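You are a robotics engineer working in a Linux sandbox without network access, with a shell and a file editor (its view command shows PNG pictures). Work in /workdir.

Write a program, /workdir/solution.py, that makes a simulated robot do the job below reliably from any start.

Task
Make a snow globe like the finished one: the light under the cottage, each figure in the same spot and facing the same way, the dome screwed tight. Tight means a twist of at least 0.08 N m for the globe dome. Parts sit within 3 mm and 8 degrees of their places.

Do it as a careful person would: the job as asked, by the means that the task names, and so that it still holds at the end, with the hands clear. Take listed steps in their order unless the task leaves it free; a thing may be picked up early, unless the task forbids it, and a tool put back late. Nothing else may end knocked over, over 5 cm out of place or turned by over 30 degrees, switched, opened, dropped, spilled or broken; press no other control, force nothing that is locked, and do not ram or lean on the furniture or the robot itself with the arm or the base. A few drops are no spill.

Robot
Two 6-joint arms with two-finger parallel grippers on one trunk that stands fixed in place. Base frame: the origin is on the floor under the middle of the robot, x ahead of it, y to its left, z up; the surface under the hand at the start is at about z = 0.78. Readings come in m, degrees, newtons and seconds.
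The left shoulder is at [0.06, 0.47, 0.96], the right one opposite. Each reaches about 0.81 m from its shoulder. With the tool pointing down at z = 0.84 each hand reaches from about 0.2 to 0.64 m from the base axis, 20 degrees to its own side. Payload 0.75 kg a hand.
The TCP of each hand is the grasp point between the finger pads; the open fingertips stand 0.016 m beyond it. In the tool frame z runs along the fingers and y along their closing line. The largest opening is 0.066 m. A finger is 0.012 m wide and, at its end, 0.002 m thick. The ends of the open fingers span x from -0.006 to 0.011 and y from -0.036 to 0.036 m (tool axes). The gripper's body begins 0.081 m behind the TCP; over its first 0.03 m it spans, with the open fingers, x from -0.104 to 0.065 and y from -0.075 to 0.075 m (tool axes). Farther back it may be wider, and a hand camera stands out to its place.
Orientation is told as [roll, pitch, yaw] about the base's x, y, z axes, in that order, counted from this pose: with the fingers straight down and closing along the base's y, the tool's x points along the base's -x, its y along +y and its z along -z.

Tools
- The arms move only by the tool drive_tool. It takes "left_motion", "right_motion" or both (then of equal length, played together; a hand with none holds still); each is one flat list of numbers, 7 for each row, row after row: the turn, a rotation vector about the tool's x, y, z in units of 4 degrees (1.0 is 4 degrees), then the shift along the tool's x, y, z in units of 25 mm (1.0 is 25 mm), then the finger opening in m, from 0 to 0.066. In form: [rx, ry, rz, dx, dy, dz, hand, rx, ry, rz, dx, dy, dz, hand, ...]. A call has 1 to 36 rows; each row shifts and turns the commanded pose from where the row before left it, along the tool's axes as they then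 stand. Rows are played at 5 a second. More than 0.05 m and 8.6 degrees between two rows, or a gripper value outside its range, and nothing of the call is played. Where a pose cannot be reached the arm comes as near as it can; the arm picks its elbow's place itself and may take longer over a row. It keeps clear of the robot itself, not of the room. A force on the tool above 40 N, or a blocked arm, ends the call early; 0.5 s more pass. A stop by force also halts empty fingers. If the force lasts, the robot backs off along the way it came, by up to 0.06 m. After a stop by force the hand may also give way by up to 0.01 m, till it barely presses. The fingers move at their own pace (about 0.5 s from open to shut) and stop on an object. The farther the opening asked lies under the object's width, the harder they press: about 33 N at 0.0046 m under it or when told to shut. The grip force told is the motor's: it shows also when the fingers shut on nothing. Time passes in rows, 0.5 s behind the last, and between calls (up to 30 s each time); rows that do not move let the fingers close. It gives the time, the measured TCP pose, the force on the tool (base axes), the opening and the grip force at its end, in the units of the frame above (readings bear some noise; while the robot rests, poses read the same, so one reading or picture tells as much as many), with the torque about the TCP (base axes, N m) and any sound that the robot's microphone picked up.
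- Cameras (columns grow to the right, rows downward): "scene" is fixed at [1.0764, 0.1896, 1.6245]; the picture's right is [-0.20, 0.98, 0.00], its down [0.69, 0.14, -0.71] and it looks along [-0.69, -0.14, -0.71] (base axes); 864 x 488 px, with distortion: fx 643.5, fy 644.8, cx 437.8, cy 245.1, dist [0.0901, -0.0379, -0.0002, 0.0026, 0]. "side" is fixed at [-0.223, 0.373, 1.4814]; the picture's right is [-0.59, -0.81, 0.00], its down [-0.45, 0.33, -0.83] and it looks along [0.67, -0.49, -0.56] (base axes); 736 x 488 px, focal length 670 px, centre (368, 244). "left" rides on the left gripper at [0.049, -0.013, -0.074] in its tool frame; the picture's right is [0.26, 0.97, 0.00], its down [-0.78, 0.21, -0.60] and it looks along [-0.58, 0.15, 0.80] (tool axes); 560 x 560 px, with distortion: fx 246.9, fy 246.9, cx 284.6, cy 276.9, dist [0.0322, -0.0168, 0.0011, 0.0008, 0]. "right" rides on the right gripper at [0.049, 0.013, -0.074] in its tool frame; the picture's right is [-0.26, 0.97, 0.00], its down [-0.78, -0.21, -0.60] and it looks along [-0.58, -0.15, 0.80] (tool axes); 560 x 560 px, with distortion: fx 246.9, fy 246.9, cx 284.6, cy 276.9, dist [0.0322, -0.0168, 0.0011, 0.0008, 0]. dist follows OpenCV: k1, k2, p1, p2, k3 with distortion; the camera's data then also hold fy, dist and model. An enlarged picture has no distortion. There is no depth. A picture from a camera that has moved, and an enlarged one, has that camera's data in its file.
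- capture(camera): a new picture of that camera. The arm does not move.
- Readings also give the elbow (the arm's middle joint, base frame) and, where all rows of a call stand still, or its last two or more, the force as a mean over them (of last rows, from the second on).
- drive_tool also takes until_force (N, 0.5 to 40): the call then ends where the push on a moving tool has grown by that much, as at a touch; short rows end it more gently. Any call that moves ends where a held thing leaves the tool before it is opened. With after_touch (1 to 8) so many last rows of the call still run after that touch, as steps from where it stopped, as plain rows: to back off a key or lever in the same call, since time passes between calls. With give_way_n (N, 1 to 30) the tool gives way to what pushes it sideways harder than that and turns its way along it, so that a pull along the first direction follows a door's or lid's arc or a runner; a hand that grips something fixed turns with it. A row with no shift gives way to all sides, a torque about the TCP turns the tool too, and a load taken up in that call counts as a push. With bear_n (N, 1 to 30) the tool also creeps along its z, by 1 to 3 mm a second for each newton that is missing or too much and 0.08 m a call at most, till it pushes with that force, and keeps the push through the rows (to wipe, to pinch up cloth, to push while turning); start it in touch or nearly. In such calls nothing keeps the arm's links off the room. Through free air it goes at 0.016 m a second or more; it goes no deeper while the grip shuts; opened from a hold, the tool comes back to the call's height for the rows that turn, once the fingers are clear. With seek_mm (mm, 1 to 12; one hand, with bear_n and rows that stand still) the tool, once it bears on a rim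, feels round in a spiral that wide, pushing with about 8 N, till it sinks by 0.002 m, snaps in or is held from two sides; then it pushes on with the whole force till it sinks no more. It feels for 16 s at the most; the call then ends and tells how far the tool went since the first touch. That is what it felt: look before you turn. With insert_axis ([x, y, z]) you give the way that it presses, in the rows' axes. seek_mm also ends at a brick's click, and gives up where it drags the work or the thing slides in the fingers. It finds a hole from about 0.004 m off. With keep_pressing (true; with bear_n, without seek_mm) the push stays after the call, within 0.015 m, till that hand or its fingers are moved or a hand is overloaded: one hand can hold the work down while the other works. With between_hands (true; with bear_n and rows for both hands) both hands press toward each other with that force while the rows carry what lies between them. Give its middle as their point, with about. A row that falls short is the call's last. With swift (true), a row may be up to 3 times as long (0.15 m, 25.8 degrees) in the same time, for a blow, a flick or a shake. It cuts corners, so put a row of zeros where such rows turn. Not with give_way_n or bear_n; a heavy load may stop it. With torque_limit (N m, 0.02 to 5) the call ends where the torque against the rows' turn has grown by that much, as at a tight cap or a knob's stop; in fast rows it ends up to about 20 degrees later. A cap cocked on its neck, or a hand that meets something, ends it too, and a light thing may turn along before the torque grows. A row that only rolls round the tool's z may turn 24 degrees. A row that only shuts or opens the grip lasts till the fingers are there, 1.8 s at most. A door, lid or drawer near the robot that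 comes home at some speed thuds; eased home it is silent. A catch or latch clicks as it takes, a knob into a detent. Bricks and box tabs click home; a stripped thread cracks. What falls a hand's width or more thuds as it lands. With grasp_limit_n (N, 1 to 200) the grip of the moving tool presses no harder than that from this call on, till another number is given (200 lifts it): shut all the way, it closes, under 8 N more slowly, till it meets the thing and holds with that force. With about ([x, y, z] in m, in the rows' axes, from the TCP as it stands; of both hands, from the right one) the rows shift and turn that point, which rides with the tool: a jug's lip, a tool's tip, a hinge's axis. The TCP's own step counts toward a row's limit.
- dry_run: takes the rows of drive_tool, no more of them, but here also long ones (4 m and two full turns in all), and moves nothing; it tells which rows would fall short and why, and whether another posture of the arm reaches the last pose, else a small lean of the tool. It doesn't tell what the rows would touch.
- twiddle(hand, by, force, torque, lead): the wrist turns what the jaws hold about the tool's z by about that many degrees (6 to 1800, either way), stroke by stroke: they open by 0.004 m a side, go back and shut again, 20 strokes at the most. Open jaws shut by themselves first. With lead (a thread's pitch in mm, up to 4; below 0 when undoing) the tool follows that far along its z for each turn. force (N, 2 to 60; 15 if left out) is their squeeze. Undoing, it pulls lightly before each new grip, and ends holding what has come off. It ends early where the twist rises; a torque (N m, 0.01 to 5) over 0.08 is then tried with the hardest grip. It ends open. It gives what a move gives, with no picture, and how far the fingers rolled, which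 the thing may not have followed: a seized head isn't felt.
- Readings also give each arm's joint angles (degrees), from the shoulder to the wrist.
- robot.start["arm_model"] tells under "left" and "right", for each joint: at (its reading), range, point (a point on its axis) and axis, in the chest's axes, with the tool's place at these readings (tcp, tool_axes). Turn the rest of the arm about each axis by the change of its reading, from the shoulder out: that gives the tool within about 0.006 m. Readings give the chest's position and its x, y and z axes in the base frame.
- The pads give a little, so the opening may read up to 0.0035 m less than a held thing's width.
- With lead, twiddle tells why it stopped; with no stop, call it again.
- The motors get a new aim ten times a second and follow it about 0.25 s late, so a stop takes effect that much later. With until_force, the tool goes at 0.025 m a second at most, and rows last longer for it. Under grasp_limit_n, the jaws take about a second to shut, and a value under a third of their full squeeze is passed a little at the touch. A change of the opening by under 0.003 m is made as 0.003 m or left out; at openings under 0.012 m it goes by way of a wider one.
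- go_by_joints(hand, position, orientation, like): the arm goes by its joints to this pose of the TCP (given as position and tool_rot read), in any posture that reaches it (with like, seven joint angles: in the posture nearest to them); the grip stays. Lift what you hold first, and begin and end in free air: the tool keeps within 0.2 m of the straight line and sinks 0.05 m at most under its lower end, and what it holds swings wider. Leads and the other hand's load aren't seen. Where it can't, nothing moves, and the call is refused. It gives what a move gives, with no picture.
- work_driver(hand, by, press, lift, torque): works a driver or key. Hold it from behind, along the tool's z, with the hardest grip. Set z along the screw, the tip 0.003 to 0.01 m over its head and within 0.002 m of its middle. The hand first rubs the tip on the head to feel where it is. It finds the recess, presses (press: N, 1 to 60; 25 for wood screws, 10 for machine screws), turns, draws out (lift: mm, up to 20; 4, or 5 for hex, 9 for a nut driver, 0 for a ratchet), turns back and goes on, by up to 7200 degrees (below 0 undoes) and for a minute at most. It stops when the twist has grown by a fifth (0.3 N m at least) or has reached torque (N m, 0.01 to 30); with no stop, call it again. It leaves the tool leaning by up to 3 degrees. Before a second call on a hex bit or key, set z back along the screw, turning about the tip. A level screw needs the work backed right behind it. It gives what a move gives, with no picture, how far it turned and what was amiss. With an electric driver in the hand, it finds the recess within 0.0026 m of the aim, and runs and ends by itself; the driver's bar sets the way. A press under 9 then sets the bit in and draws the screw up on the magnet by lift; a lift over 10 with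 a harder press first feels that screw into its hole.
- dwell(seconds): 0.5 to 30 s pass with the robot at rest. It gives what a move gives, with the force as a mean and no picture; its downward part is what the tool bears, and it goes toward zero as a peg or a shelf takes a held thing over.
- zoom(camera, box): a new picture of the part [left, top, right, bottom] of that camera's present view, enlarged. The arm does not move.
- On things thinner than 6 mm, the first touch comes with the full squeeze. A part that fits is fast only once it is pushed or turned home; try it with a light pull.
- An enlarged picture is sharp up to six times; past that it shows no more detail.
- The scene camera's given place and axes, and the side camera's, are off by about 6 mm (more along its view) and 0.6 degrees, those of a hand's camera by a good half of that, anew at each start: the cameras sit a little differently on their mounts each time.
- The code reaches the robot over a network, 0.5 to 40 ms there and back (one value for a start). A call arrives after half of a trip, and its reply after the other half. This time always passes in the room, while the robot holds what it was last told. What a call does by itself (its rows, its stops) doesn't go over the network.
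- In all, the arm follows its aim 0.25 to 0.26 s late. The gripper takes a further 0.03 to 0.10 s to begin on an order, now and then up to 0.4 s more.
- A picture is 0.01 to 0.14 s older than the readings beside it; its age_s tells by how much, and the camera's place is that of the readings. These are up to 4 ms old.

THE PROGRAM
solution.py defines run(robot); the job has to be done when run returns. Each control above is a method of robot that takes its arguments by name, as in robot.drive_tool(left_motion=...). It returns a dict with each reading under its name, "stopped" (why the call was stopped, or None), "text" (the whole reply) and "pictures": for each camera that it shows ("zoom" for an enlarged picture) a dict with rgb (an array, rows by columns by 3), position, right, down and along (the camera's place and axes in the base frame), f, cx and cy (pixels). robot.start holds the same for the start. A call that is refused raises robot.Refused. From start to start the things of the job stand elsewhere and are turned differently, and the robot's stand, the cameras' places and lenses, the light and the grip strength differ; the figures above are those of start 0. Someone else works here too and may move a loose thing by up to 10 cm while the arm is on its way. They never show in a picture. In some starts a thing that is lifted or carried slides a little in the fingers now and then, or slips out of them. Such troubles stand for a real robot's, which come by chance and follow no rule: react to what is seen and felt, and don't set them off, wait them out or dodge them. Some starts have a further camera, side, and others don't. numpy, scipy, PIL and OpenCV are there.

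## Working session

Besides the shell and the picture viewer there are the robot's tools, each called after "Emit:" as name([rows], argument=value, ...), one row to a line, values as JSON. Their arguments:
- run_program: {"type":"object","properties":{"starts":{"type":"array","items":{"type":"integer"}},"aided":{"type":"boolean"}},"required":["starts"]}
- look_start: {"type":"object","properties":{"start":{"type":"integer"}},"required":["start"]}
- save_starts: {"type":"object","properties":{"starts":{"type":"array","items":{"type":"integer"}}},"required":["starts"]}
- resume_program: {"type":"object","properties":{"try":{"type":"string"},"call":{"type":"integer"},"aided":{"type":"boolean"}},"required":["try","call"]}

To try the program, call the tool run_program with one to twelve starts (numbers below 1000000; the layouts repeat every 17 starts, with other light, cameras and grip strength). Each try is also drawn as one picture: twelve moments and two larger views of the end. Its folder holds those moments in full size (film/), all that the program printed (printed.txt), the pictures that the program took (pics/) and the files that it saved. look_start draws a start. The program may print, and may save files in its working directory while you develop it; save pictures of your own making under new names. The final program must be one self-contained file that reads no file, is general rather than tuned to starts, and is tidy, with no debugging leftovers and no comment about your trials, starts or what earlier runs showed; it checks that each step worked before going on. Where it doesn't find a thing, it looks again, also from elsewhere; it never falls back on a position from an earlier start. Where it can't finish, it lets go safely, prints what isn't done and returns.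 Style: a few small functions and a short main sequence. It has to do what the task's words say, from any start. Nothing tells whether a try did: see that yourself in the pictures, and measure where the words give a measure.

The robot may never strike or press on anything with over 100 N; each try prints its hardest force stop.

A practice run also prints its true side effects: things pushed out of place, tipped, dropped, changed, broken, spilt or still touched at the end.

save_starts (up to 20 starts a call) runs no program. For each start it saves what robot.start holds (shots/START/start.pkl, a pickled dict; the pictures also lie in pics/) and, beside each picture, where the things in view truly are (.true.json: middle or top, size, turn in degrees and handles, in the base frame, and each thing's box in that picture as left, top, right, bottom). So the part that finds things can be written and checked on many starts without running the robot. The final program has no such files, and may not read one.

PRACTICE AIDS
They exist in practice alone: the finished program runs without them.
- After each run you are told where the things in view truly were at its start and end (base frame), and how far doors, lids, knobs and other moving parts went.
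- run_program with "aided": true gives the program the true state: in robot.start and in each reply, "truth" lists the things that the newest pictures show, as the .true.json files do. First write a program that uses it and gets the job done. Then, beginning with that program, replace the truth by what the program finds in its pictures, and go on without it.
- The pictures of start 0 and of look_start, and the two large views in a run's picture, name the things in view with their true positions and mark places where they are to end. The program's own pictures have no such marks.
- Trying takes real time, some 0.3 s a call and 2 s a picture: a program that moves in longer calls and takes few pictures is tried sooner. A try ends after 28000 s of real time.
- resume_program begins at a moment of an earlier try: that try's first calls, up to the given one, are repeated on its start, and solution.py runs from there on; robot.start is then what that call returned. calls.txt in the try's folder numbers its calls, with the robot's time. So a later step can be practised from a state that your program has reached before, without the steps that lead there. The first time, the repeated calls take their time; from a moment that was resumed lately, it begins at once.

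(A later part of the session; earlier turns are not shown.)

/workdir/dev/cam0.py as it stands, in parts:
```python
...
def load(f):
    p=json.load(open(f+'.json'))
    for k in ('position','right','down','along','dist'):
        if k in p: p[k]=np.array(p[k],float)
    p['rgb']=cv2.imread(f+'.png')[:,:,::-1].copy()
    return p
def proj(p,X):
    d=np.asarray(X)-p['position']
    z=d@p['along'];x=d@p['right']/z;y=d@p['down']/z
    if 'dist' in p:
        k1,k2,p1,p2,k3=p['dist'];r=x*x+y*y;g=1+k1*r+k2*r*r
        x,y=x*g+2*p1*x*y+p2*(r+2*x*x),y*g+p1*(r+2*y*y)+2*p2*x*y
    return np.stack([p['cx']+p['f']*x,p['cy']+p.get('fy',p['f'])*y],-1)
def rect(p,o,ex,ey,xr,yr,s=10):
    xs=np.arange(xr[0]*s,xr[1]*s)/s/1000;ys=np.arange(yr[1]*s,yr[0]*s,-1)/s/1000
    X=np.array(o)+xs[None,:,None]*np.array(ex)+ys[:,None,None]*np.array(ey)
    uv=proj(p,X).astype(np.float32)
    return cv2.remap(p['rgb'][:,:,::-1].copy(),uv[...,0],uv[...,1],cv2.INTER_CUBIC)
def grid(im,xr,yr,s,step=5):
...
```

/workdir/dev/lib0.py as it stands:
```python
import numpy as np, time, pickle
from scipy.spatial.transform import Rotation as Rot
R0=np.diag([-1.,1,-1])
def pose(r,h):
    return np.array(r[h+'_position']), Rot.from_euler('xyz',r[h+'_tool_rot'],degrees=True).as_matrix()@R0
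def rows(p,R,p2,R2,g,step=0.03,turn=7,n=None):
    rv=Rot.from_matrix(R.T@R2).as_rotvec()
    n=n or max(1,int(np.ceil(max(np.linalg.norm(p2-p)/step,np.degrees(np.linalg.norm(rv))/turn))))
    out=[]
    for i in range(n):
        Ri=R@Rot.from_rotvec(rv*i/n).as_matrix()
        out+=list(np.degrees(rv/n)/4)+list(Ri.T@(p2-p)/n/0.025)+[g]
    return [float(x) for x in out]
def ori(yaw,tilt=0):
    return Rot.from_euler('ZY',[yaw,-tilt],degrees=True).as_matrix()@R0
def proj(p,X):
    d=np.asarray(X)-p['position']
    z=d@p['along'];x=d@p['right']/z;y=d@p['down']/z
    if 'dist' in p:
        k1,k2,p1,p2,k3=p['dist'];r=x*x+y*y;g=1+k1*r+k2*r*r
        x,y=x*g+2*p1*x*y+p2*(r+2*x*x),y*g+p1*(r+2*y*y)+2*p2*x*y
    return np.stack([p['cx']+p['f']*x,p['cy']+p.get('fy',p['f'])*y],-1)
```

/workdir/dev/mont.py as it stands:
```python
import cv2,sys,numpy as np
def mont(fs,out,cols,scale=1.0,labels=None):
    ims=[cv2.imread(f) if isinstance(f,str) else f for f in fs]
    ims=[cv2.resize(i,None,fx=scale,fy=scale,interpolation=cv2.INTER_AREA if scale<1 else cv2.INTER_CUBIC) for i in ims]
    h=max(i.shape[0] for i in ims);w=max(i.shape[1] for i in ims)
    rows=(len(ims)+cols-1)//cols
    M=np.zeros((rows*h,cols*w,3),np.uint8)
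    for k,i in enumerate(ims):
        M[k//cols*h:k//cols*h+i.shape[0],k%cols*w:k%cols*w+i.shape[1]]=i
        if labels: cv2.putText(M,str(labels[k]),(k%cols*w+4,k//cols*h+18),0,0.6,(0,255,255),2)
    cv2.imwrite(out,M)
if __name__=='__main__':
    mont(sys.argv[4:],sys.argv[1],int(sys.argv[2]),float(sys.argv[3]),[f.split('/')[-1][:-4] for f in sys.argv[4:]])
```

View /workdir/dev/m1.png

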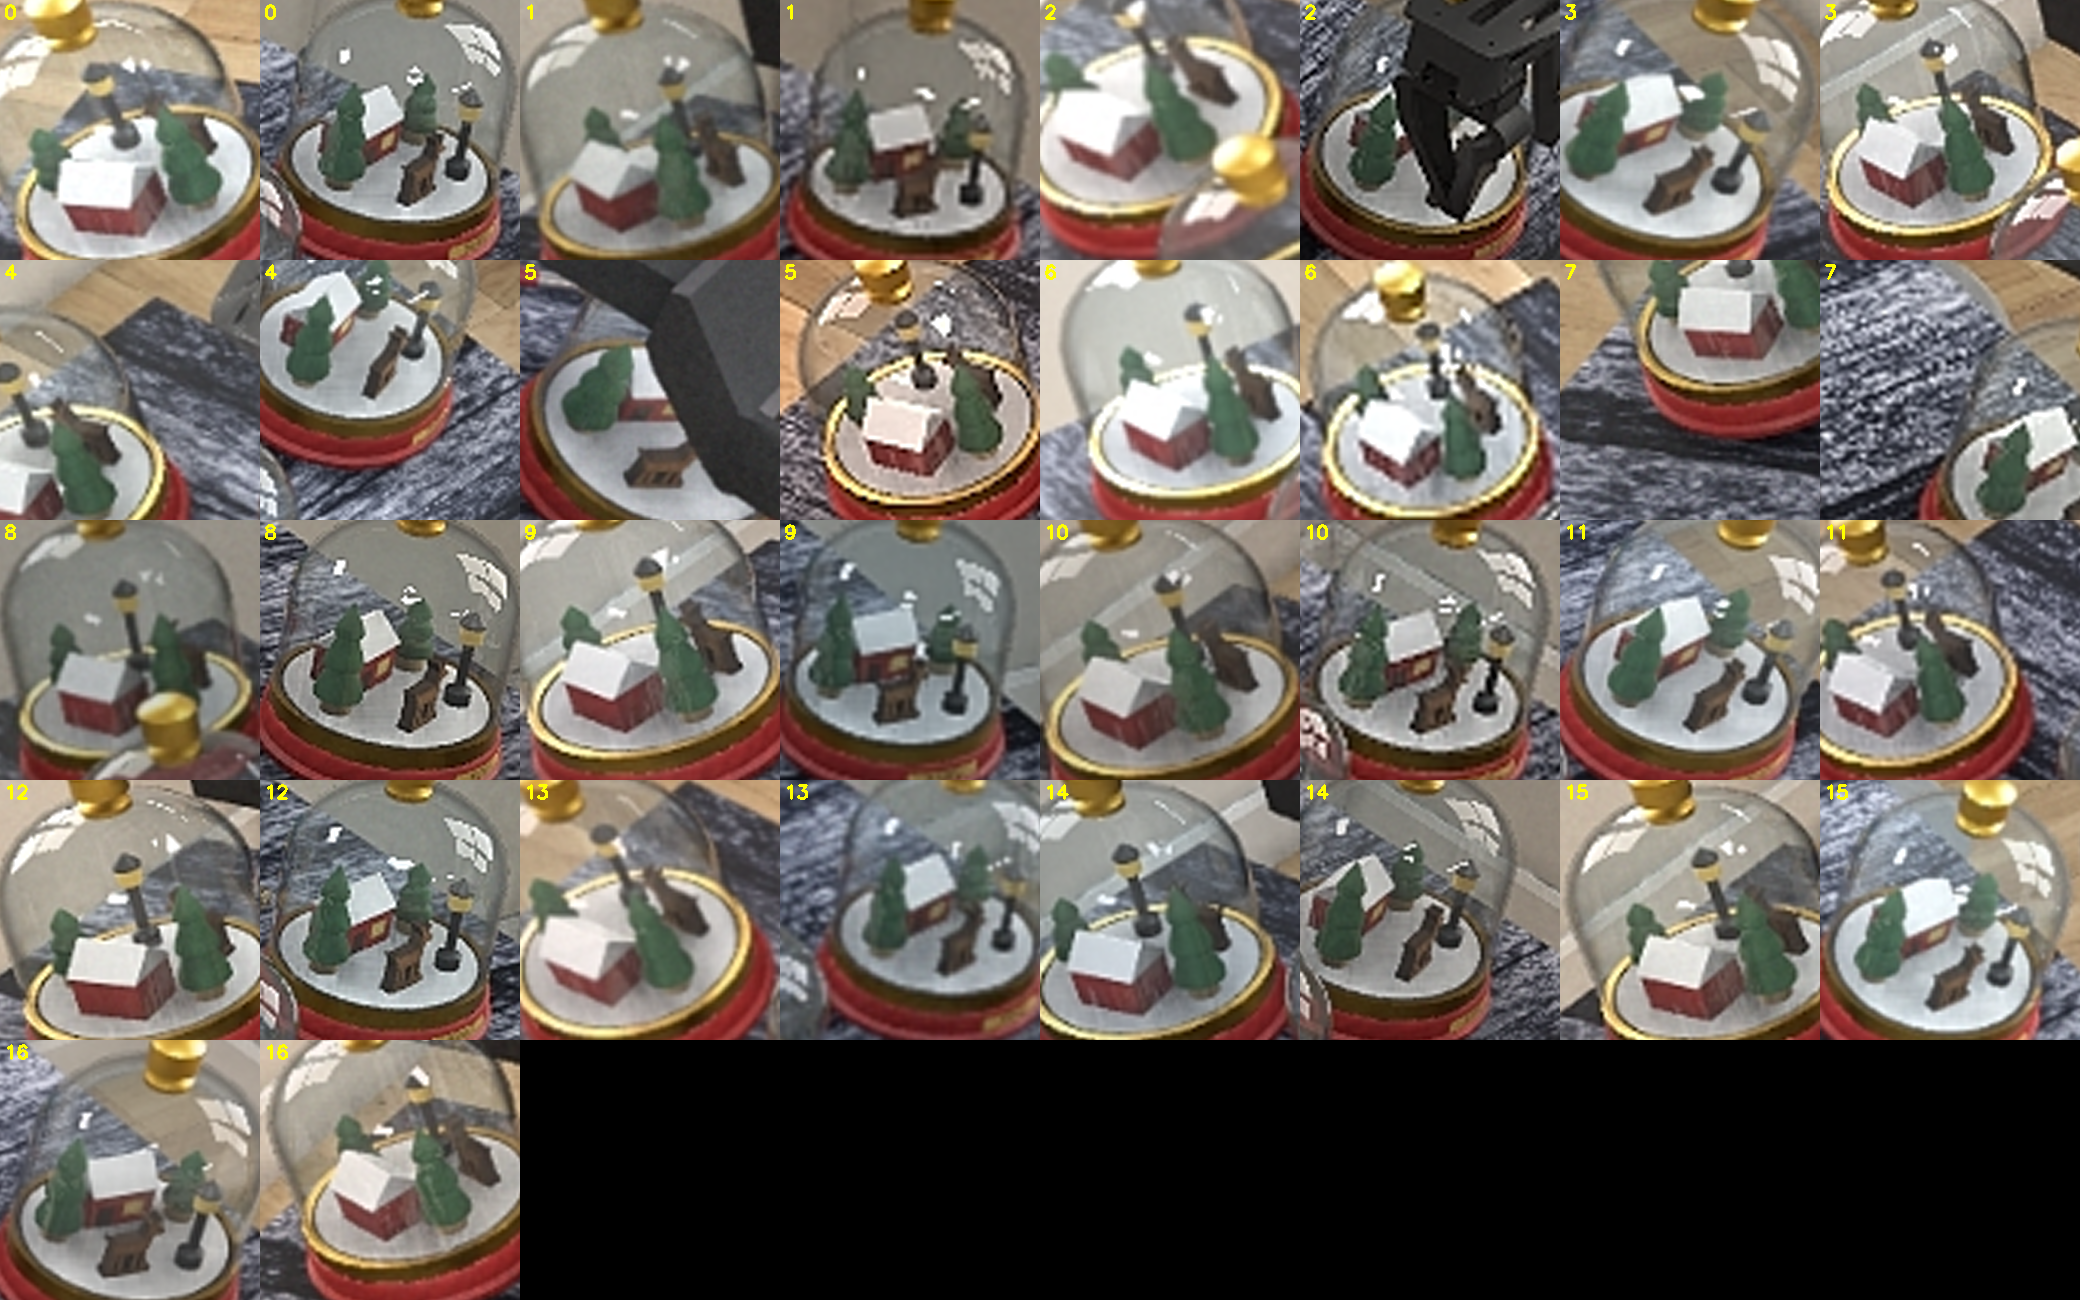

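Emit:
save_starts(starts=[17,18,19,20,32,33,49,50,1000,1001,1002,1003,54321,54322,54323,777777,777778,777779,900001,900002])

```text
shots/17: start.pkl, pics/000_scene.true.json, pics/000_right.true.json, pics/000_left.true.json, pics/000_side.true.json
shots/18: start.pkl, pics/000_scene.true.json, pics/000_right.true.json, pics/000_left.true.json, pics/000_side.true.json
shots/19: start.pkl, pics/000_scene.true.json, pics/000_right.true.json, pics/000_left.true.json, pics/000_side.true.json
shots/20: start.pkl, pics/000_scene.true.json, pics/000_right.true.json, pics/000_left.true.json, pics/000_side.true.json
shots/32: start.pkl, pics/000_scene.true.json, pics/000_right.true.json, pics/000_left.true.json, pics/000_side.true.json
shots/33: start.pkl, pics/000_scene.true.json, pics/000_right.true.json, pics/000_left.true.json, pics/000_side.true.json
shots/49: start.pkl, pics/000_scene.true.json, pics/000_right.true.json, pics/000_left.true.json, pics/000_side.true.json
shots/50: start.pkl, pics/000_scene.true.json, pics/000_right.true.json, pics/000_left.true.json, pics/000_side.true.json
shots/1000: start.pkl, pics/000_scene.true.json, pics/000_right.true.json, pics/000_left.true.json, pics/000_side.true.json
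shots/1001: start.pkl, pics/000_scene.true.json, pics/000_right.true.json, pics/000_left.true.json, pics/000_side.true.json
shots/1002: start.pkl, pics/000_scene.true.json, pics/000_right.true.json, pics/000_left.true.json, pics/000_side.true.json
shots/1003: start.pkl, pics/000_scene.true.json, pics/000_right.true.json, pics/000_left.true.json, pics/000_side.true.json
shots/54321: start.pkl, pics/000_scene.true.json, pics/000_right.true.json, pics/000_left.true.json, pics/000_side.true.json
shots/54322: start.pkl, pics/000_scene.true.json, pics/000_right.true.json, pics/000_left.true.json, pics/000_side.true.json
shots/54323: start.pkl, pics/000_scene.true.json, pics/000_right.true.json, pics/000_left.true.json, pics/000_side.true.json
shots/777777: start.pkl, pics/000_scene.true.json, pics/000_right.true.json, pics/000_left.true.json, pics/000_side.true.json
shots/777778: start.pkl, pics/000_scene.true.json, pics/000_right.true.json, pics/000_left.true.json, pics/000_side.true.json
shots/777779: start.pkl, pics/000_scene.true.json, pics/000_right.true.json, pics/000_left.true.json, pics/000_side.true.json
shots/900001: start.pkl, pics/000_scene.true.json, pics/000_right.true.json, pics/000_left.true.json, pics/000_side.true.json
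shots/900002: start.pkl, pics/000_scene.true.json, pics/000_right.true.json, pics/000_left.true.json, pics/000_side.true.json
```

```bash
cd /workdir; python3 -c "
import json,glob,pickle,os
for i in sorted(map(int,os.listdir('shots')),key=lambda i:(i%17,i)):
    T={}
    for f in glob.glob(f'shots/{i}/pics/*.true.json'):
        for t in json.load(open(f))['things']: T[t['name']]=t
    s=pickle.load(open(f'shots/{i}/start.pkl','rb'))
    o=''
    for n in ['globe plinth','globe dome','button light','toy cottage','tall fir','small fir']:
        t=T.get(n)
        o+=' %s'%n.split()[-1][:3]+('(%.2f,%.2f,%d%s%s)'%(*t['centre'][:2],t['yaw'],'*' if t['foot_top_z'][0]>.781 else '','T' if t['tilt'] else '') if t else 'None')
    print(i%17,i,len(s['pictures']),s['pictures']['scene']['position'].round(2),s['pictures']['right']['f'],o)
" | grep -E "^(0|1|2|3|15|16|14|6|7|8|9|10|11|12) "
```

```text
0 0 4 [1.08 0.19 1.62] 246.9  pli(0.50,-0.14,-16) dom(0.39,-0.32,7) lig(0.37,-0.12,-84) cot(0.36,-0.20,93) fir(0.56,0.00,-49) fir(0.43,0.19,72)
0 17 4 [1.   0.34 1.63] 246.9  pli(0.50,-0.14,-16) dom(0.39,-0.32,7) lig(0.37,-0.12,-84) cot(0.36,-0.20,93) fir(0.56,0.00,-49) fir(0.43,0.19,72)
0 1003 4 [0.92 0.23 1.72] 246.9  pli(0.50,-0.14,-16) dom(0.39,-0.32,7) lig(0.37,-0.12,-84) cot(0.36,-0.20,93) fir(0.56,0.00,-49) fir(0.43,0.19,72)
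1 1 4 [1.06 0.27 1.42] 246.9  pli(0.43,-0.13,-92) dom(0.40,-0.31,-113) lig(0.29,-0.18,124) cot(0.36,-0.01,164*) fir(0.48,-0.03,-92) fir(0.42,0.09,-104)
1 18 4 [-0.22  0.24  1.53] 246.9  pli(0.43,-0.13,-92) dom(0.40,-0.31,-113) lig(0.29,-0.18,123) cot(0.36,-0.01,164*) fir(0.48,-0.03,-92) fir(0.42,0.09,-104)
2 2 4 [1.   0.35 1.77] 246.9  pli(0.49,-0.25,-113) dom(0.51,-0.42,-90) lig(0.47,0.05,-103) cot(0.35,0.05,28) fir(0.36,-0.17,-7) fir(0.39,-0.40,33)
2 19 4 [ 1.2  -0.02  1.4 ] 246.9  pli(0.49,-0.25,-113) dom(0.51,-0.42,-90) lig(0.47,0.05,-103) cot(0.35,0.05,28) fir(0.36,-0.17,-7) fir(0.39,-0.40,33)
3 3 4 [-0.2   0.21  1.6 ] 246.9  pli(0.36,-0.18,180) dom(0.34,-0.34,-13) lig(0.48,-0.04,101) cot(0.47,0.11,-68) fir(0.41,0.25,-139) fir(0.46,-0.27,-163)
3 20 4 [0.93 0.24 1.62] 246.9  pli(0.36,-0.18,180) dom(0.34,-0.34,-13) lig(0.48,-0.04,101) cot(0.47,0.11,-68) fir(0.41,0.25,-139) fir(0.46,-0.27,-163)
6 6 4 [0.76 0.55 1.54] 246.9  pli(0.40,-0.07,89) dom(0.37,-0.26,134) lig(0.29,-0.05,14) cot(0.23,0.10,-37) fir(0.51,-0.01,168) fir(0.55,0.12,142)
6 54321 4 [1.03 0.4  1.4 ] 246.9  pli(0.40,-0.07,89) dom(0.37,-0.26,134) lig(0.29,-0.05,14) cot(0.23,0.10,-37) fir(0.51,-0.01,168) fir(0.55,0.12,142)
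7 7 4 [1.02 0.22 1.65] 246.9  pli(0.37,-0.14,-1) dom(0.39,-0.31,-71) lig(0.44,0.12,-54) cot(0.47,0.07,-61) fir(0.35,0.19,105) fir(0.31,0.25,114)
7 54322 4 [0.97 0.5  1.56] 246.9  pli(0.37,-0.14,-1) dom(0.39,-0.31,-71) lig(0.44,0.12,-54) cot(0.47,0.07,-61) fir(0.35,0.19,105) fir(0.31,0.25,114)
8 8 4 [0.95 0.58 1.42] 246.9  pli(0.49,-0.08,-86) dom(0.53,-0.24,177) lig(0.36,0.09,-138) cot(0.51,0.07,50*) fir(0.61,0.08,163) fir(0.43,-0.22,-156)
8 54323 4 [1.   0.39 1.57] 246.9  pli(0.49,-0.08,-86) dom(0.53,-0.24,177) lig(0.36,0.09,-138) cot(0.51,0.07,50*) fir(0.61,0.08,163) fir(0.43,-0.22,-156)
9 9 4 [1.09 0.34 1.47] 246.9  pli(0.45,-0.10,-86) dom(0.45,-0.28,-111) lig(0.49,0.13,-5) cot(0.49,0.20,-84) fir(0.35,0.25,-164) fir(0.32,-0.02,-10)
10 10 4 [0.99 0.28 1.52] 246.9  pli(0.32,-0.20,2) dom(0.35,-0.39,-72) lig(0.40,0.15,161) cot(0.26,0.12,-162) fir(0.47,-0.02,5) fir(0.34,-0.09,153)
10 777777 4 [1.05 0.22 1.49] 246.9  pli(0.32,-0.20,2) dom(0.35,-0.39,-72) lig(0.40,0.15,161) cot(0.26,0.12,-162) fir(0.47,-0.02,5) fir(0.34,-0.09,153)
11 11 4 [-0.17  0.32  1.59] 246.9  pli(0.35,-0.05,-79) dom(0.38,-0.21,11) lig(0.25,0.28,-45) cot(0.36,0.12,-133*) fir(0.27,0.15,27) fir(0.50,0.16,-56)
11 777778 4 [0.85 0.49 1.56] 246.9  pli(0.35,-0.05,-79) dom(0.38,-0.21,11) lig(0.25,0.28,-45) cot(0.36,0.12,-133*) fir(0.27,0.15,27) fir(0.50,0.16,-56)
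12 12 4 [1.07 0.32 1.4 ] 246.9  pli(0.46,-0.08,8) dom(0.36,-0.25,10) lig(0.30,0.03,-103*) cot(0.26,0.01,74) fir(0.48,0.06,110) fir(0.27,-0.08,-53)
12 777779 4 [0.93 0.19 1.62] 246.9  pli(0.46,-0.08,8) dom(0.36,-0.25,10) lig(0.30,0.03,-103*) cot(0.26,0.01,74) fir(0.48,0.06,110) fir(0.27,-0.08,-53)
14 14 4 [0.93 0.39 1.52] 246.9  pli(0.36,-0.16,21) dom(0.34,-0.32,-90) lig(0.47,0.05,-164) cot(0.45,0.13,-128) fir(0.37,0.05,-98*) fir(0.45,-0.02,90)
14 1000 4 [-0.12  0.23  1.65] 246.9  pli(0.36,-0.16,21) dom(0.34,-0.32,-90) lig(0.47,0.05,-164) cot(0.45,0.13,-128) fir(0.37,0.05,-98*) fir(0.45,-0.02,90)
15 15 4 [1.02 0.31 1.5 ] 246.9  pli(0.38,-0.14,-91) dom(0.37,-0.32,132) lig(0.26,0.12,39) cot(0.31,0.23,1T) fir(0.46,0.03,-100) fir(0.27,-0.05,103)
15 32 4 [0.99 0.05 1.62] 246.9  pli(0.38,-0.14,-91) dom(0.37,-0.32,132) lig(0.26,0.12,39) cot(0.31,0.23,1T) fir(0.46,0.03,-100) fir(0.27,-0.05,103)
15 49 4 [1.07 0.32 1.42] 246.9  pli(0.38,-0.14,-91) dom(0.37,-0.32,132) lig(0.26,0.12,39) cot(0.31,0.23,1T) fir(0.46,0.03,-100) fir(0.27,-0.05,103)
15 1001 4 [0.87 0.44 1.56] 246.9  pli(0.38,-0.14,-91) dom(0.37,-0.32,132) lig(0.26,0.12,39) cot(0.31,0.23,1T) fir(0.46,0.03,-100) fir(0.27,-0.05,103)
16 16 4 [-0.25  0.32  1.56] 246.9  pli(0.34,-0.07,102) dom(0.35,-0.23,-96) lig(0.41,0.11,-25) cot(0.28,0.15,-171T) fir(0.50,0.07,-114) fir(0.26,0.26,59)
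16 33 4 [1.07 0.34 1.49] 246.9  pli(0.34,-0.07,102) dom(0.35,-0.23,-96) lig(0.41,0.11,-25) cot(0.28,0.15,-171T) fir(0.50,0.07,-114) fir(0.26,0.26,59)
16 50 4 [-0.2   0.35  1.6 ] 246.9  pli(0.34,-0.07,102) dom(0.35,-0.23,-96) lig(0.41,0.11,-25) cot(0.28,0.15,-171T) fir(0.50,0.07,-114) fir(0.26,0.26,59)
16 1002 4 [1.01 0.36 1.55] 246.9  pli(0.34,-0.07,102) dom(0.35,-0.23,-96) lig(0.41,0.11,-25) cot(0.28,0.15,-171T) fir(0.50,0.07,-114) fir(0.26,0.26,59)
```

```bash
cd /workdir/dev; python3 -c "
from cam0 import *
from mont import mont
d='../runs/002_start0/pics/'
def face(f,c,xr,yr,s,ex=None):
    p=load(d+f);c=np.array(c)
    if ex is None:
        v=c-p['position'];v[2]=0;v/=np.linalg.norm(v);ex=np.array([v[1],-v[0],0])
    return grid(rect(p,c,ex,[0,0,1],xr,yr,s),xr,yr,s)
a=np.radians(-93);ex=np.array([np.cos(a),np.sin(a),0])
ims=[face('015_zoom',[.558,.003,.78],(-20,20),(-15,85),10),face('016_zoom',[.426,.194,.78],(-20,20),(-15,85),10),face('018_zoom',[.434,.11,.786],(-20,20),(-15,85),10),face('014_zoom',[.373,-.119,.78],(-20,20),(-15,85),10)]
mont(ims,'m1.png',4)
ims=[face('008_zoom',[.362+.004,.058,.786],(-35,25),(-5,65),14,ex),face('017_zoom',[.362-.004,.058,.786],(-30,30),(-5,65),14,ex)]
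mont(ims,'m2.png',2)
"
```

```text
(no output)
```

View /workdir/dev/m1.png

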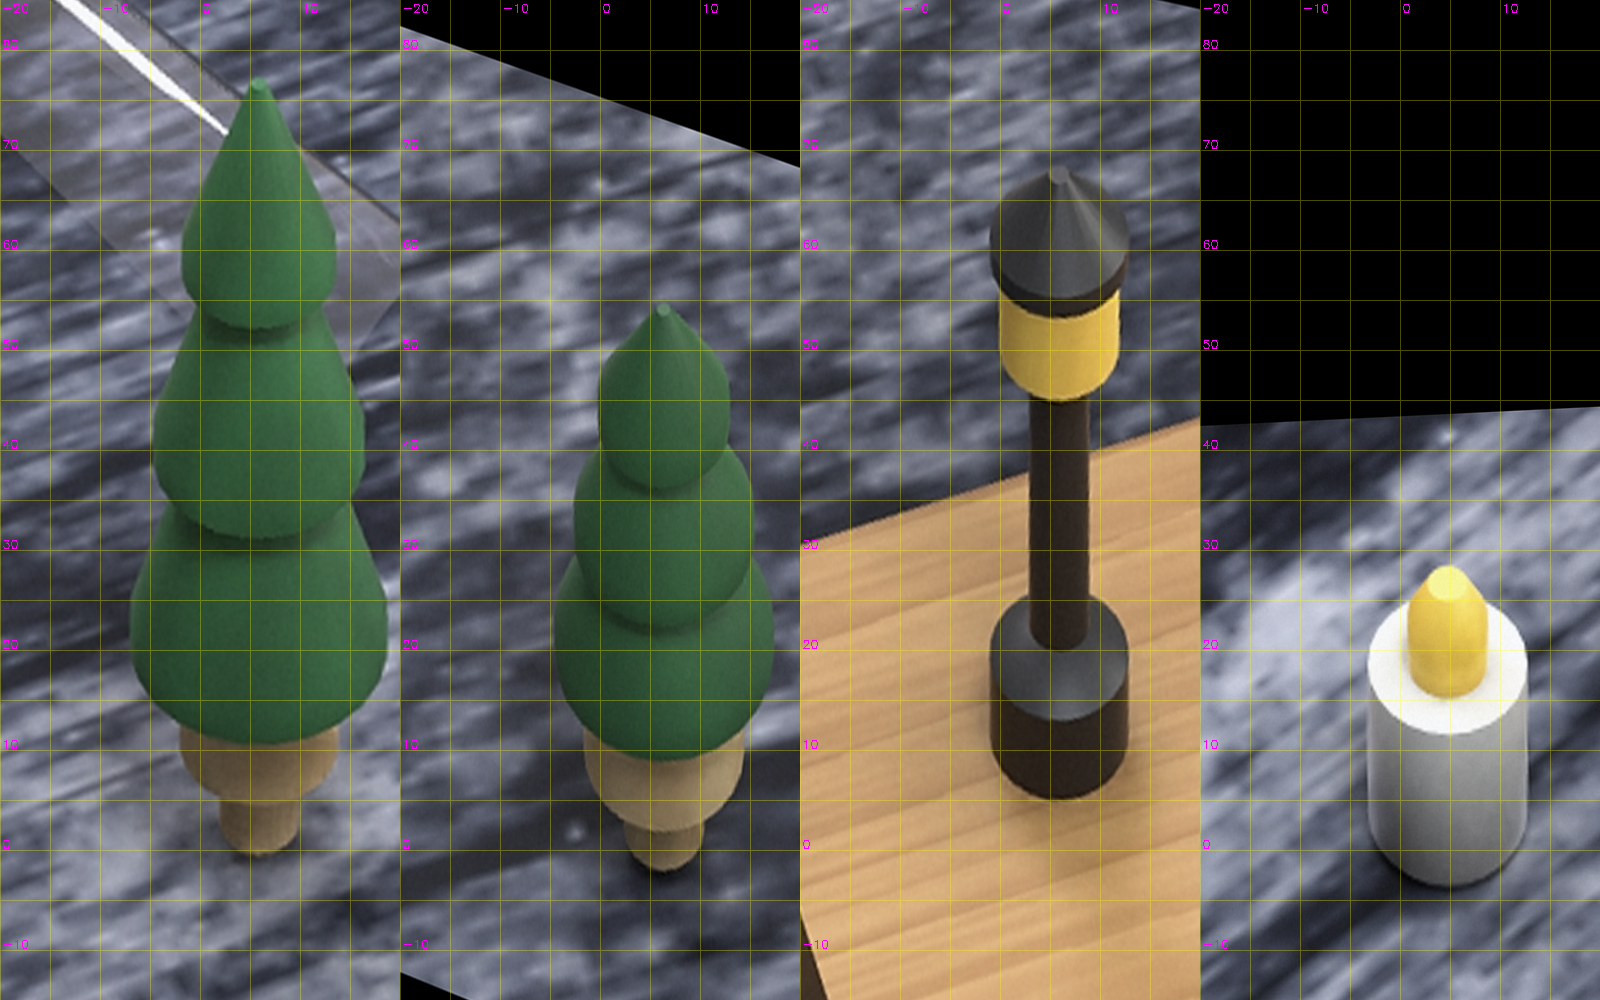

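View /workdir/dev/m2.png

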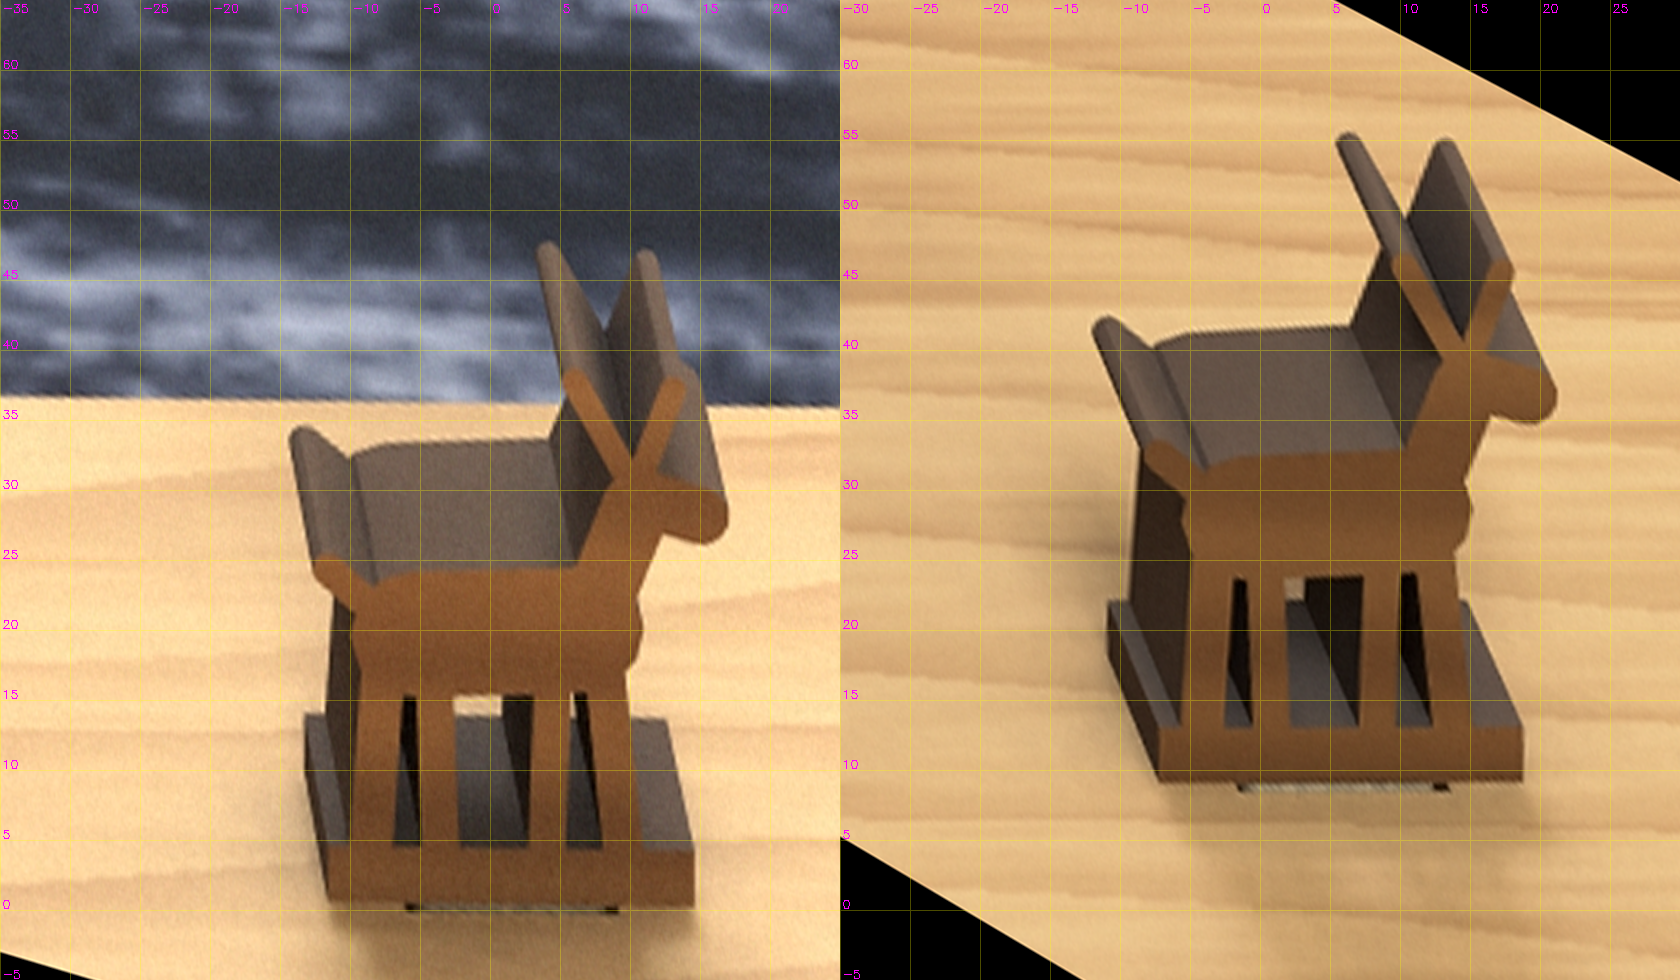

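```bash
cd /workdir/dev; python3 -c "
from cam0 import *
import glob,os
def ch(c): c=np.asarray(c,float)+8; return np.round([np.log(c[0]/c[1]),np.log(c[2]/c[1]),c.mean()-8],2)
for i in sorted(map(int,os.listdir('../shots')))[:26]:
    T={}
    for f in glob.glob(f'../shots/{i}/pics/*.true.json'):
        for t in json.load(open(f))['things']: T[t['name']]=t
    o=''
    for c in ('scene','right'):
        p=load(f'../shots/{i}/pics/000_{c}');H,W=p['rgb'].shape[:2]
        def samp(X):
            uv=proj(p,X).round().astype(int);ok=(uv>=0).all(1)&(uv[:,0]<W)&(uv[:,1]<H);uv=uv[ok]
            return p['rgb'][uv[:,1],uv[:,0]].astype(float)
        g=np.random.rand(3000,3)
        tb=samp(g*[.25,.7,0]+[.28,-.35,.78]); tb=tb[(tb.mean(1)>60)]
        w=samp((g-.5)*[.05,.05,0]+T['globe plinth']['centre']+[0,0,.018]);w=w[w.mean(1)>120]
        l=np.log((tb+8)/(tb[:,1:2]+8));m=np.median(l,0)[[0,2]].round(2)
        o+=f' {c} table {m} {np.percentile(tb.mean(1),[50,95]).round()} white {ch(np.median(w,0)) if len(w)>50 else None}'
    print(i,o)
"; for f in ../runs/004_start*/pics/*zoom.png ../runs/003_start0/pics/*{right,zoom}.png; do python3 -c "
import cv2,numpy as np,sys
a=cv2.imread('$f')[:,:,::-1].reshape(-1,3).astype(float);print('$f'[-28:],a.mean(0).round(),np.percentile(a.mean(1),[50,99]).round())"; done
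```

```text
0  scene table [-0.03  0.11] [135. 252.] white [  0.   0. 255.] right table [-0.01  0.08] [118. 255.] white [  0.   0. 255.]
1  scene table [-0.03  0.1 ] [106. 243.] white [-0.00e+00 -1.00e-02  2.47e+02] right table [-0.05  0.12] [110. 255.] white [ -0.     0.   254.67]
2  scene table [-0.01  0.1 ] [130. 252.] white [  0.   0. 255.] right table [ 0.14 -0.07] [119. 245.] white [-2.0000e-02  1.0000e-02  2.4567e+02]
3  scene table [-0.03  0.11] [117. 254.] white [  0.   0. 255.] right table [-0.02  0.1 ] [107. 243.] white [-1.0000e-02  1.0000e-02  2.4267e+02]
4  scene table [-0.03  0.1 ] [127. 252.] white [  0.   0. 253.] right table [-0.02  0.1 ] [129. 254.] white [  0.     0.   254.33]
5  scene table [-0.02  0.12] [107. 237.] white [0.00e+00 1.00e-02 2.47e+02] right table [-0.02  0.1 ] [130. 255.] white [  0.     0.   254.67]
6  scene table [-0.04  0.12] [145. 254.] white [  0.   0. 255.] right table [-0.02  0.09] [122. 246.] white [0.0000e+00 1.0000e-02 2.4667e+02]
7  scene table [-0.02  0.09] [122. 234.] white [  0.    -0.   235.67] right table [0.   0.08] [124. 255.] white [  0.     0.   254.33]
8  scene table [-0.01  0.01] [107. 206.] white [-1.0000e-02  0.0000e+00  2.0567e+02] right table [-0.04  0.02] [100. 162.] white None
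9  scene table [-0.02  0.1 ] [114. 253.] white [  0.    -0.   254.67] right table [-0.04  0.08] [110. 254.] white [  0.    -0.   254.67]
10  scene table [-0.01  0.1 ] [108. 187.] white [ 1.0000e-02 -1.0000e-02  2.2733e+02] right table [0.  0.1] [120. 255.] white [  0.     0.   254.33]
11  scene table [-0.04  0.11] [130. 240.] white [ -0.     0.   241.67] right table [-0.03  0.1 ] [124. 255.] white [  0.   0. 255.]
12  scene table [0.   0.07] [117. 253.] white [  0.   0. 255.] right table [0.02 0.04] [105. 249.] white [ 2.0000e-02 -3.0000e-02  2.4967e+02]
13  scene table [0.01 0.09] [127. 252.] white [ 0.0000e+00 -2.0000e-02  2.5367e+02] right table [0.03 0.08] [124. 254.] white [ 0.00e+00 -1.00e-02  2.54e+02]
14  scene table [-0.05  0.13] [120. 247.] white [-3.0000e-02  3.0000e-02  2.4633e+02] right table [-0.02  0.09] [115. 254.] white [  0.   0. 254.]
15  scene table [-0.01  0.08] [121. 252.] white [  0.   0. 255.] right table [-0.02  0.1 ] [117. 255.] white [  0.   0. 255.]
16  scene table [-0.01  0.09] [127. 229.] white [1.00e-02 1.00e-02 2.44e+02] right table [-0.03  0.09] [116. 253.] white [-1.0000e-02  1.0000e-02  2.5267e+02]
17  scene table [-0.02  0.11] [129. 253.] white [  0.   0. 255.] right table [-0.03  0.12] [118. 255.] white [  0.   0. 255.]
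18  scene table [0.   0.09] [121. 254.] white [  0.   0. 255.] right table [-0.03  0.11] [120. 253.] white [-1.0000e-02  1.0000e-02  2.5167e+02]
19  scene table [0.02 0.02] [116. 242.] white [ 2.0000e-02 -1.0000e-02  2.4267e+02] right table [-0.03  0.11] [132. 255.] white [  0.   0. 255.]
20  scene table [-0.01  0.09] [128. 254.] white [  0.   0. 255.] right table [-0.07  0.12] [114. 254.] white [-1.00e-02  0.00e+00  2.54e+02]
32  scene table [-0.01  0.1 ] [152. 253.] white [  0.   0. 255.] right table [-0.05  0.11] [131. 254.] white [  0.   0. 255.]
33  scene table [0.05 0.06] [122. 226.] white [ 2.0000e-02 -3.0000e-02  2.4833e+02] right table [-0.04  0.09] [103. 211.] white [-1.00e-02  0.00e+00  2.11e+02]
49  scene table [0.   0.11] [113. 247.] white [  0.     0.   254.33] right table [-0.11  0.15] [112. 238.] white [-1.0000e-01  5.0000e-02  2.3667e+02]
50  scene table [-0.01  0.07] [131. 251.] white [ 0.0000e+00 -2.0000e-02  2.5267e+02] right table [-0.    0.06] [119. 254.] white [  0.    -0.   254.67]
1000  scene table [-0.01  0.08] [110. 214.] white [ 2.00e-02 -3.00e-02  2.24e+02] right table [-0.05  0.09] [119. 254.] white [-1.00e-02  0.00e+00  2.53e+02]
004_start0/pics/005_zoom.png [125. 126. 124.] [116. 254.]
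004_start0/pics/012_zoom.png [139. 141. 152.] [146. 255.]
004_start0/pics/019_zoom.png [143. 135. 124.] [136. 246.]
004_start0/pics/022_zoom.png [134. 126. 119.] [120. 253.]
004_start0/pics/025_zoom.png [100.  95.  96.] [ 90. 242.]
004_start3/pics/004_zoom.png [119. 122. 126.] [113. 254.]
004_start3/pics/010_zoom.png [157. 132. 109.] [146. 238.]
03_start0/pics/000_right.png [126. 120. 113.] [107. 254.]
03_start0/pics/004_right.png [97. 93. 94.] [ 74. 236.]
03_start0/pics/009_right.png [94. 90. 91.] [ 71. 228.]
03_start0/pics/053_right.png [85. 82. 82.] [ 60. 245.]
003_start0/pics/010_zoom.png [102. 100. 101.] [ 73. 192.]
```

```bash
cd /workdir; cat > solution.py <<'E'
import sys,os
sys.path.insert(0,'/workdir/dev')
from lib0 import *
def run(robot):
    r=robot.start
    cmd={h:pose(r,h) for h in ('left','right')}
    def go(h,p,R,g=0.066):
        mo=rows(*cmd[h],np.array(p),R,g); cmd[h]=(np.array(p),R)
        r=robot.drive_tool(**{h+'_motion':mo+[0,0,0,0,0,0,g]*2})
        print(r[h+'_position'],r[h+'_tool_rot'],r['stopped'],r[h+'_grip_width'])
        return r
    sc=r['pictures']['scene'];P=np.array([.45,-.15,1.05])
    go('left',[.3,.4,1.05],ori(0))
    v=P-sc['position'];v/=np.linalg.norm(v)
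    z=np.array([0,0,-1.])-v*(-v[2]);z/=np.linalg.norm(z)
    out=[]
    for k,R in enumerate([np.c_[v,np.cross(z,v),z],np.c_[np.cross(v,z),v,z]]):
        r=go('right',P,R,0.04)
        u,w=proj(sc,P-0.05*z)
        o=robot.zoom(camera='scene',box=[int(u-130),max(0,int(w-73)),int(u+130),int(w+73)])
        out.append((pose(r,'right'),o['pictures']['zoom']))
    go('right',[.4,-.2,1.05],ori(0,60))
    for g in (0.066,0.04,0.02,0.0):
        r=go('right',*cmd['right'],g)
        out.append((pose(r,'right'),robot.zoom(camera='right',box=[0,0,560,560])['pictures']['zoom'],r['right_grip_width']))
    pickle.dump(out,open('out.pkl','wb'))
E
```

```text
(no output)
```

Emit:
run_program(starts=[0], aided=true)

```text
start 0: the program ran to its end; ended at 18 s after 14 calls; force stops 0; side effects: none; picture: runs/006_start0/film.png
truly, at the start (base frame, m): globe plinth middle [0.499, -0.135, 0.798], turned -16.0 degrees; button light middle [0.373, -0.119, 0.792], turned -84.0 degrees; toy cottage middle [0.357, -0.195, 0.8], turned 93.0 degrees; tall fir middle [0.558, 0.003, 0.818], turned -49.0 degrees; small fir middle [0.426, 0.194, 0.807], turned 72.0 degrees; toy deer middle [0.362, 0.058, 0.81], turned -93.0 degrees; toy lantern middle [0.434, 0.11, 0.819], turned -93.0 degrees; globe dome middle [0.391, -0.323, 0.85], turned 7.0 degrees; figure board middle [0.397, 0.056, 0.788], turned -93.0 degrees; finished snow globe middle [0.399, -0.497, 0.863], turned -85.0 degrees; soft dusting brush middle [0.574, -0.41, 0.785], turned -87.0 degrees; flat paintbrush middle [0.609, -0.4, 0.785], turned -82.0 degrees; small sorting dish middle [0.675, -0.29, 0.793], turned -90.0 degrees; paste spatula middle [0.726, -0.106, 0.787], turned -147.0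 degrees; fox card middle [0.629, 0.277, 0.781], turned -48.0 degrees; clear wrapper middle [0.637, -0.028, 0.785], its own corners [[0.603, -0.024, 0.78], [0.611, -0.049, 0.78], [0.67, -0.025, 0.78], [0.665, -0.011, 0.781]], 72% lying open
truly, at the end (base frame, m): globe plinth middle [0.499, -0.135, 0.798], turned -16.0 degrees; button light middle [0.373, -0.119, 0.792], turned -84.0 degrees; toy cottage middle [0.357, -0.195, 0.8], turned 93.0 degrees; tall fir middle [0.558, 0.003, 0.818], turned -49.0 degrees; small fir middle [0.426, 0.194, 0.807], turned 72.0 degrees; toy deer middle [0.362, 0.058, 0.81], turned -93.0 degrees; toy lantern middle [0.434, 0.11, 0.819], turned -93.0 degrees; globe dome middle [0.391, -0.323, 0.85], turned 7.0 degrees; figure board middle [0.397, 0.056, 0.788], turned -93.0 degrees; finished snow globe middle [0.399, -0.497, 0.863], turned -85.0 degrees; clear wrapper middle [0.637, -0.028, 0.785], its own corners [[0.603, -0.024, 0.78], [0.611, -0.049, 0.78], [0.67, -0.025, 0.78], [0.665, -0.011, 0.781]], 72% lying open; paste spatula middle [0.726, -0.106, 0.787], turned -147.0 degrees; soft dusting brush middle [0.574, -0.41, 0.785], turned -87.0 degrees; small sorting dish middle [0.675, -0.29, 0.793], turned -90.0 degrees; flat paintbrush middle [0.609, -0.4, 0.785], turned -82.0 degrees; paper hat cutout middle [0.626, 0.378, 0.781], turned 101.0 degrees
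[0.3017, 0.3986, 1.0484] [-0.5, 0.2, 0.2] None 0.066
[0.4503, -0.149, 1.0474] [0.2, -38.5, 28.1] None 0.04
[0.4511, -0.1502, 1.0462] [-38.5, 0.0, 117.9] None 0.04
[0.3996, -0.2007, 1.0498] [-0.2, -60.3, 0.3] None 0.066
[0.3996, -0.2006, 1.0499] [-0.2, -60.3, 0.3] None 0.066
[0.3996, -0.2006, 1.0499] [0.4, -60.3, -0.4] None 0.04
[0.3995, -0.2006, 1.0499] [0.4, -60.3, -0.4] None 0.02
[0.3995, -0.2006, 1.0499] [0.4, -60.3, -0.4] None 0.0
```

```bash
cd /workdir/dev; python3 -c "
from cam0 import *
from mont import mont
import pickle
o=pickle.load(open('../runs/005_start0/out.pkl','rb'))
ims=[]
for k in (0,1):
    (p,R),pic=o[k]
    ims.append(grid(rect(pic,p,R[:,1-k],-R[:,2],(-115,85),(-35,135),5),(-115,85),(-35,135),5,10))
mont(ims,'m1.png',2)
print({k:v for k,v in o[2][1].items() if k!='rgb'})
"
```

```text
Traceback (most recent call last):
  File "<string>", line 5, in <module>
    o=pickle.load(open('../runs/005_start0/out.pkl','rb'))
                  ~~~~^^^^^^^^^^^^^^^^^^^^^^^^^^^^^^^^^^^
FileNotFoundError: [Errno 2] No such file or directory: '../runs/005_start0/out.pkl'
```

View /workdir/dev/m1.png

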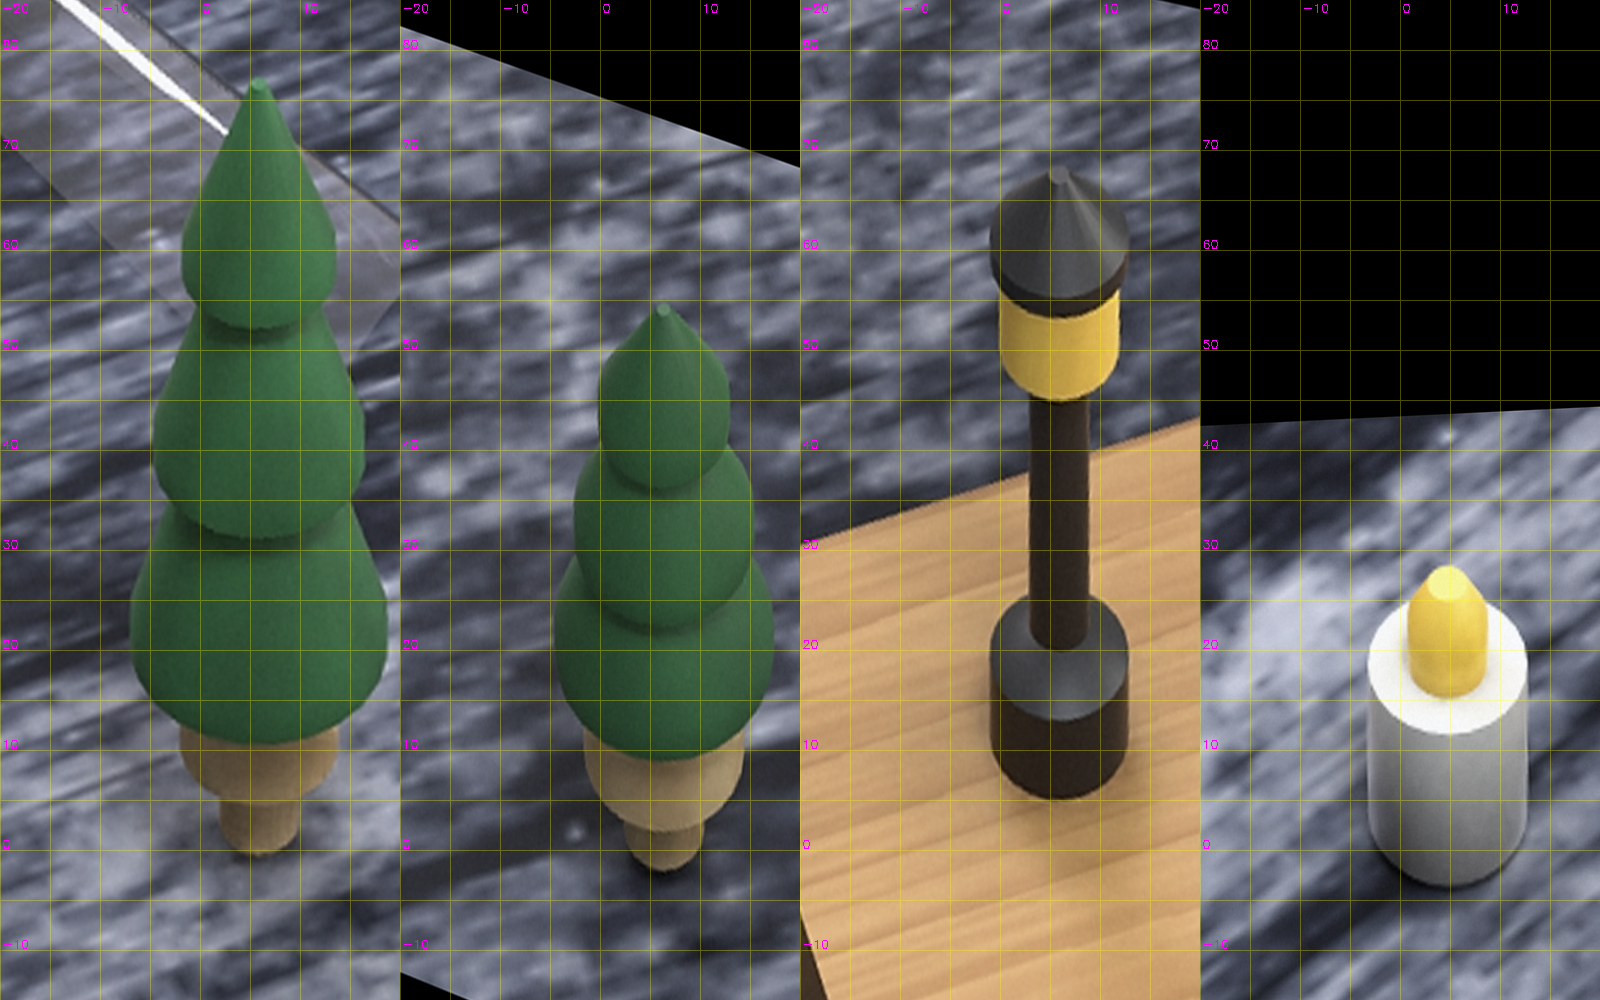

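```bash
cd /workdir/dev; python3 -c "
from cam0 import *
from mont import mont
import pickle
o=pickle.load(open('../runs/006_start0/out.pkl','rb'))
ims=[]
for k in (0,1):
    (p,R),pic=o[k]
    pic['rgb']=(255*(pic['rgb']/255)**.6).astype(np.uint8)
    ims.append(grid(rect(pic,p,R[:,1-k],-R[:,2],(-115,85),(-35,135),4),(-115,85),(-35,135),4,10))
mont(ims,'m1.png',2)
a=cv2.imread('m1.png');b=np.hstack([(255*(x[1]['rgb'][:,:,::-1]/255)**.6).astype(np.uint8) for x in o[2:5]])[:,:1600]
cv2.imwrite('m1.png',np.vstack([a,b]))
print({k:v for k,v in o[2][1].items() if k!='rgb'})
"
```

```text
{'position': array([ 0.3108, -0.1878,  1.0444]), 'right': array([0.1247, 0.9674, 0.2203]), 'down': array([-0.131 , -0.2041,  0.9701]), 'along': array([ 0.9835, -0.1498,  0.1013]), 'f': 234.6, 'cx': 285.5, 'cy': 278.1, 'age_s': 0.12}
```

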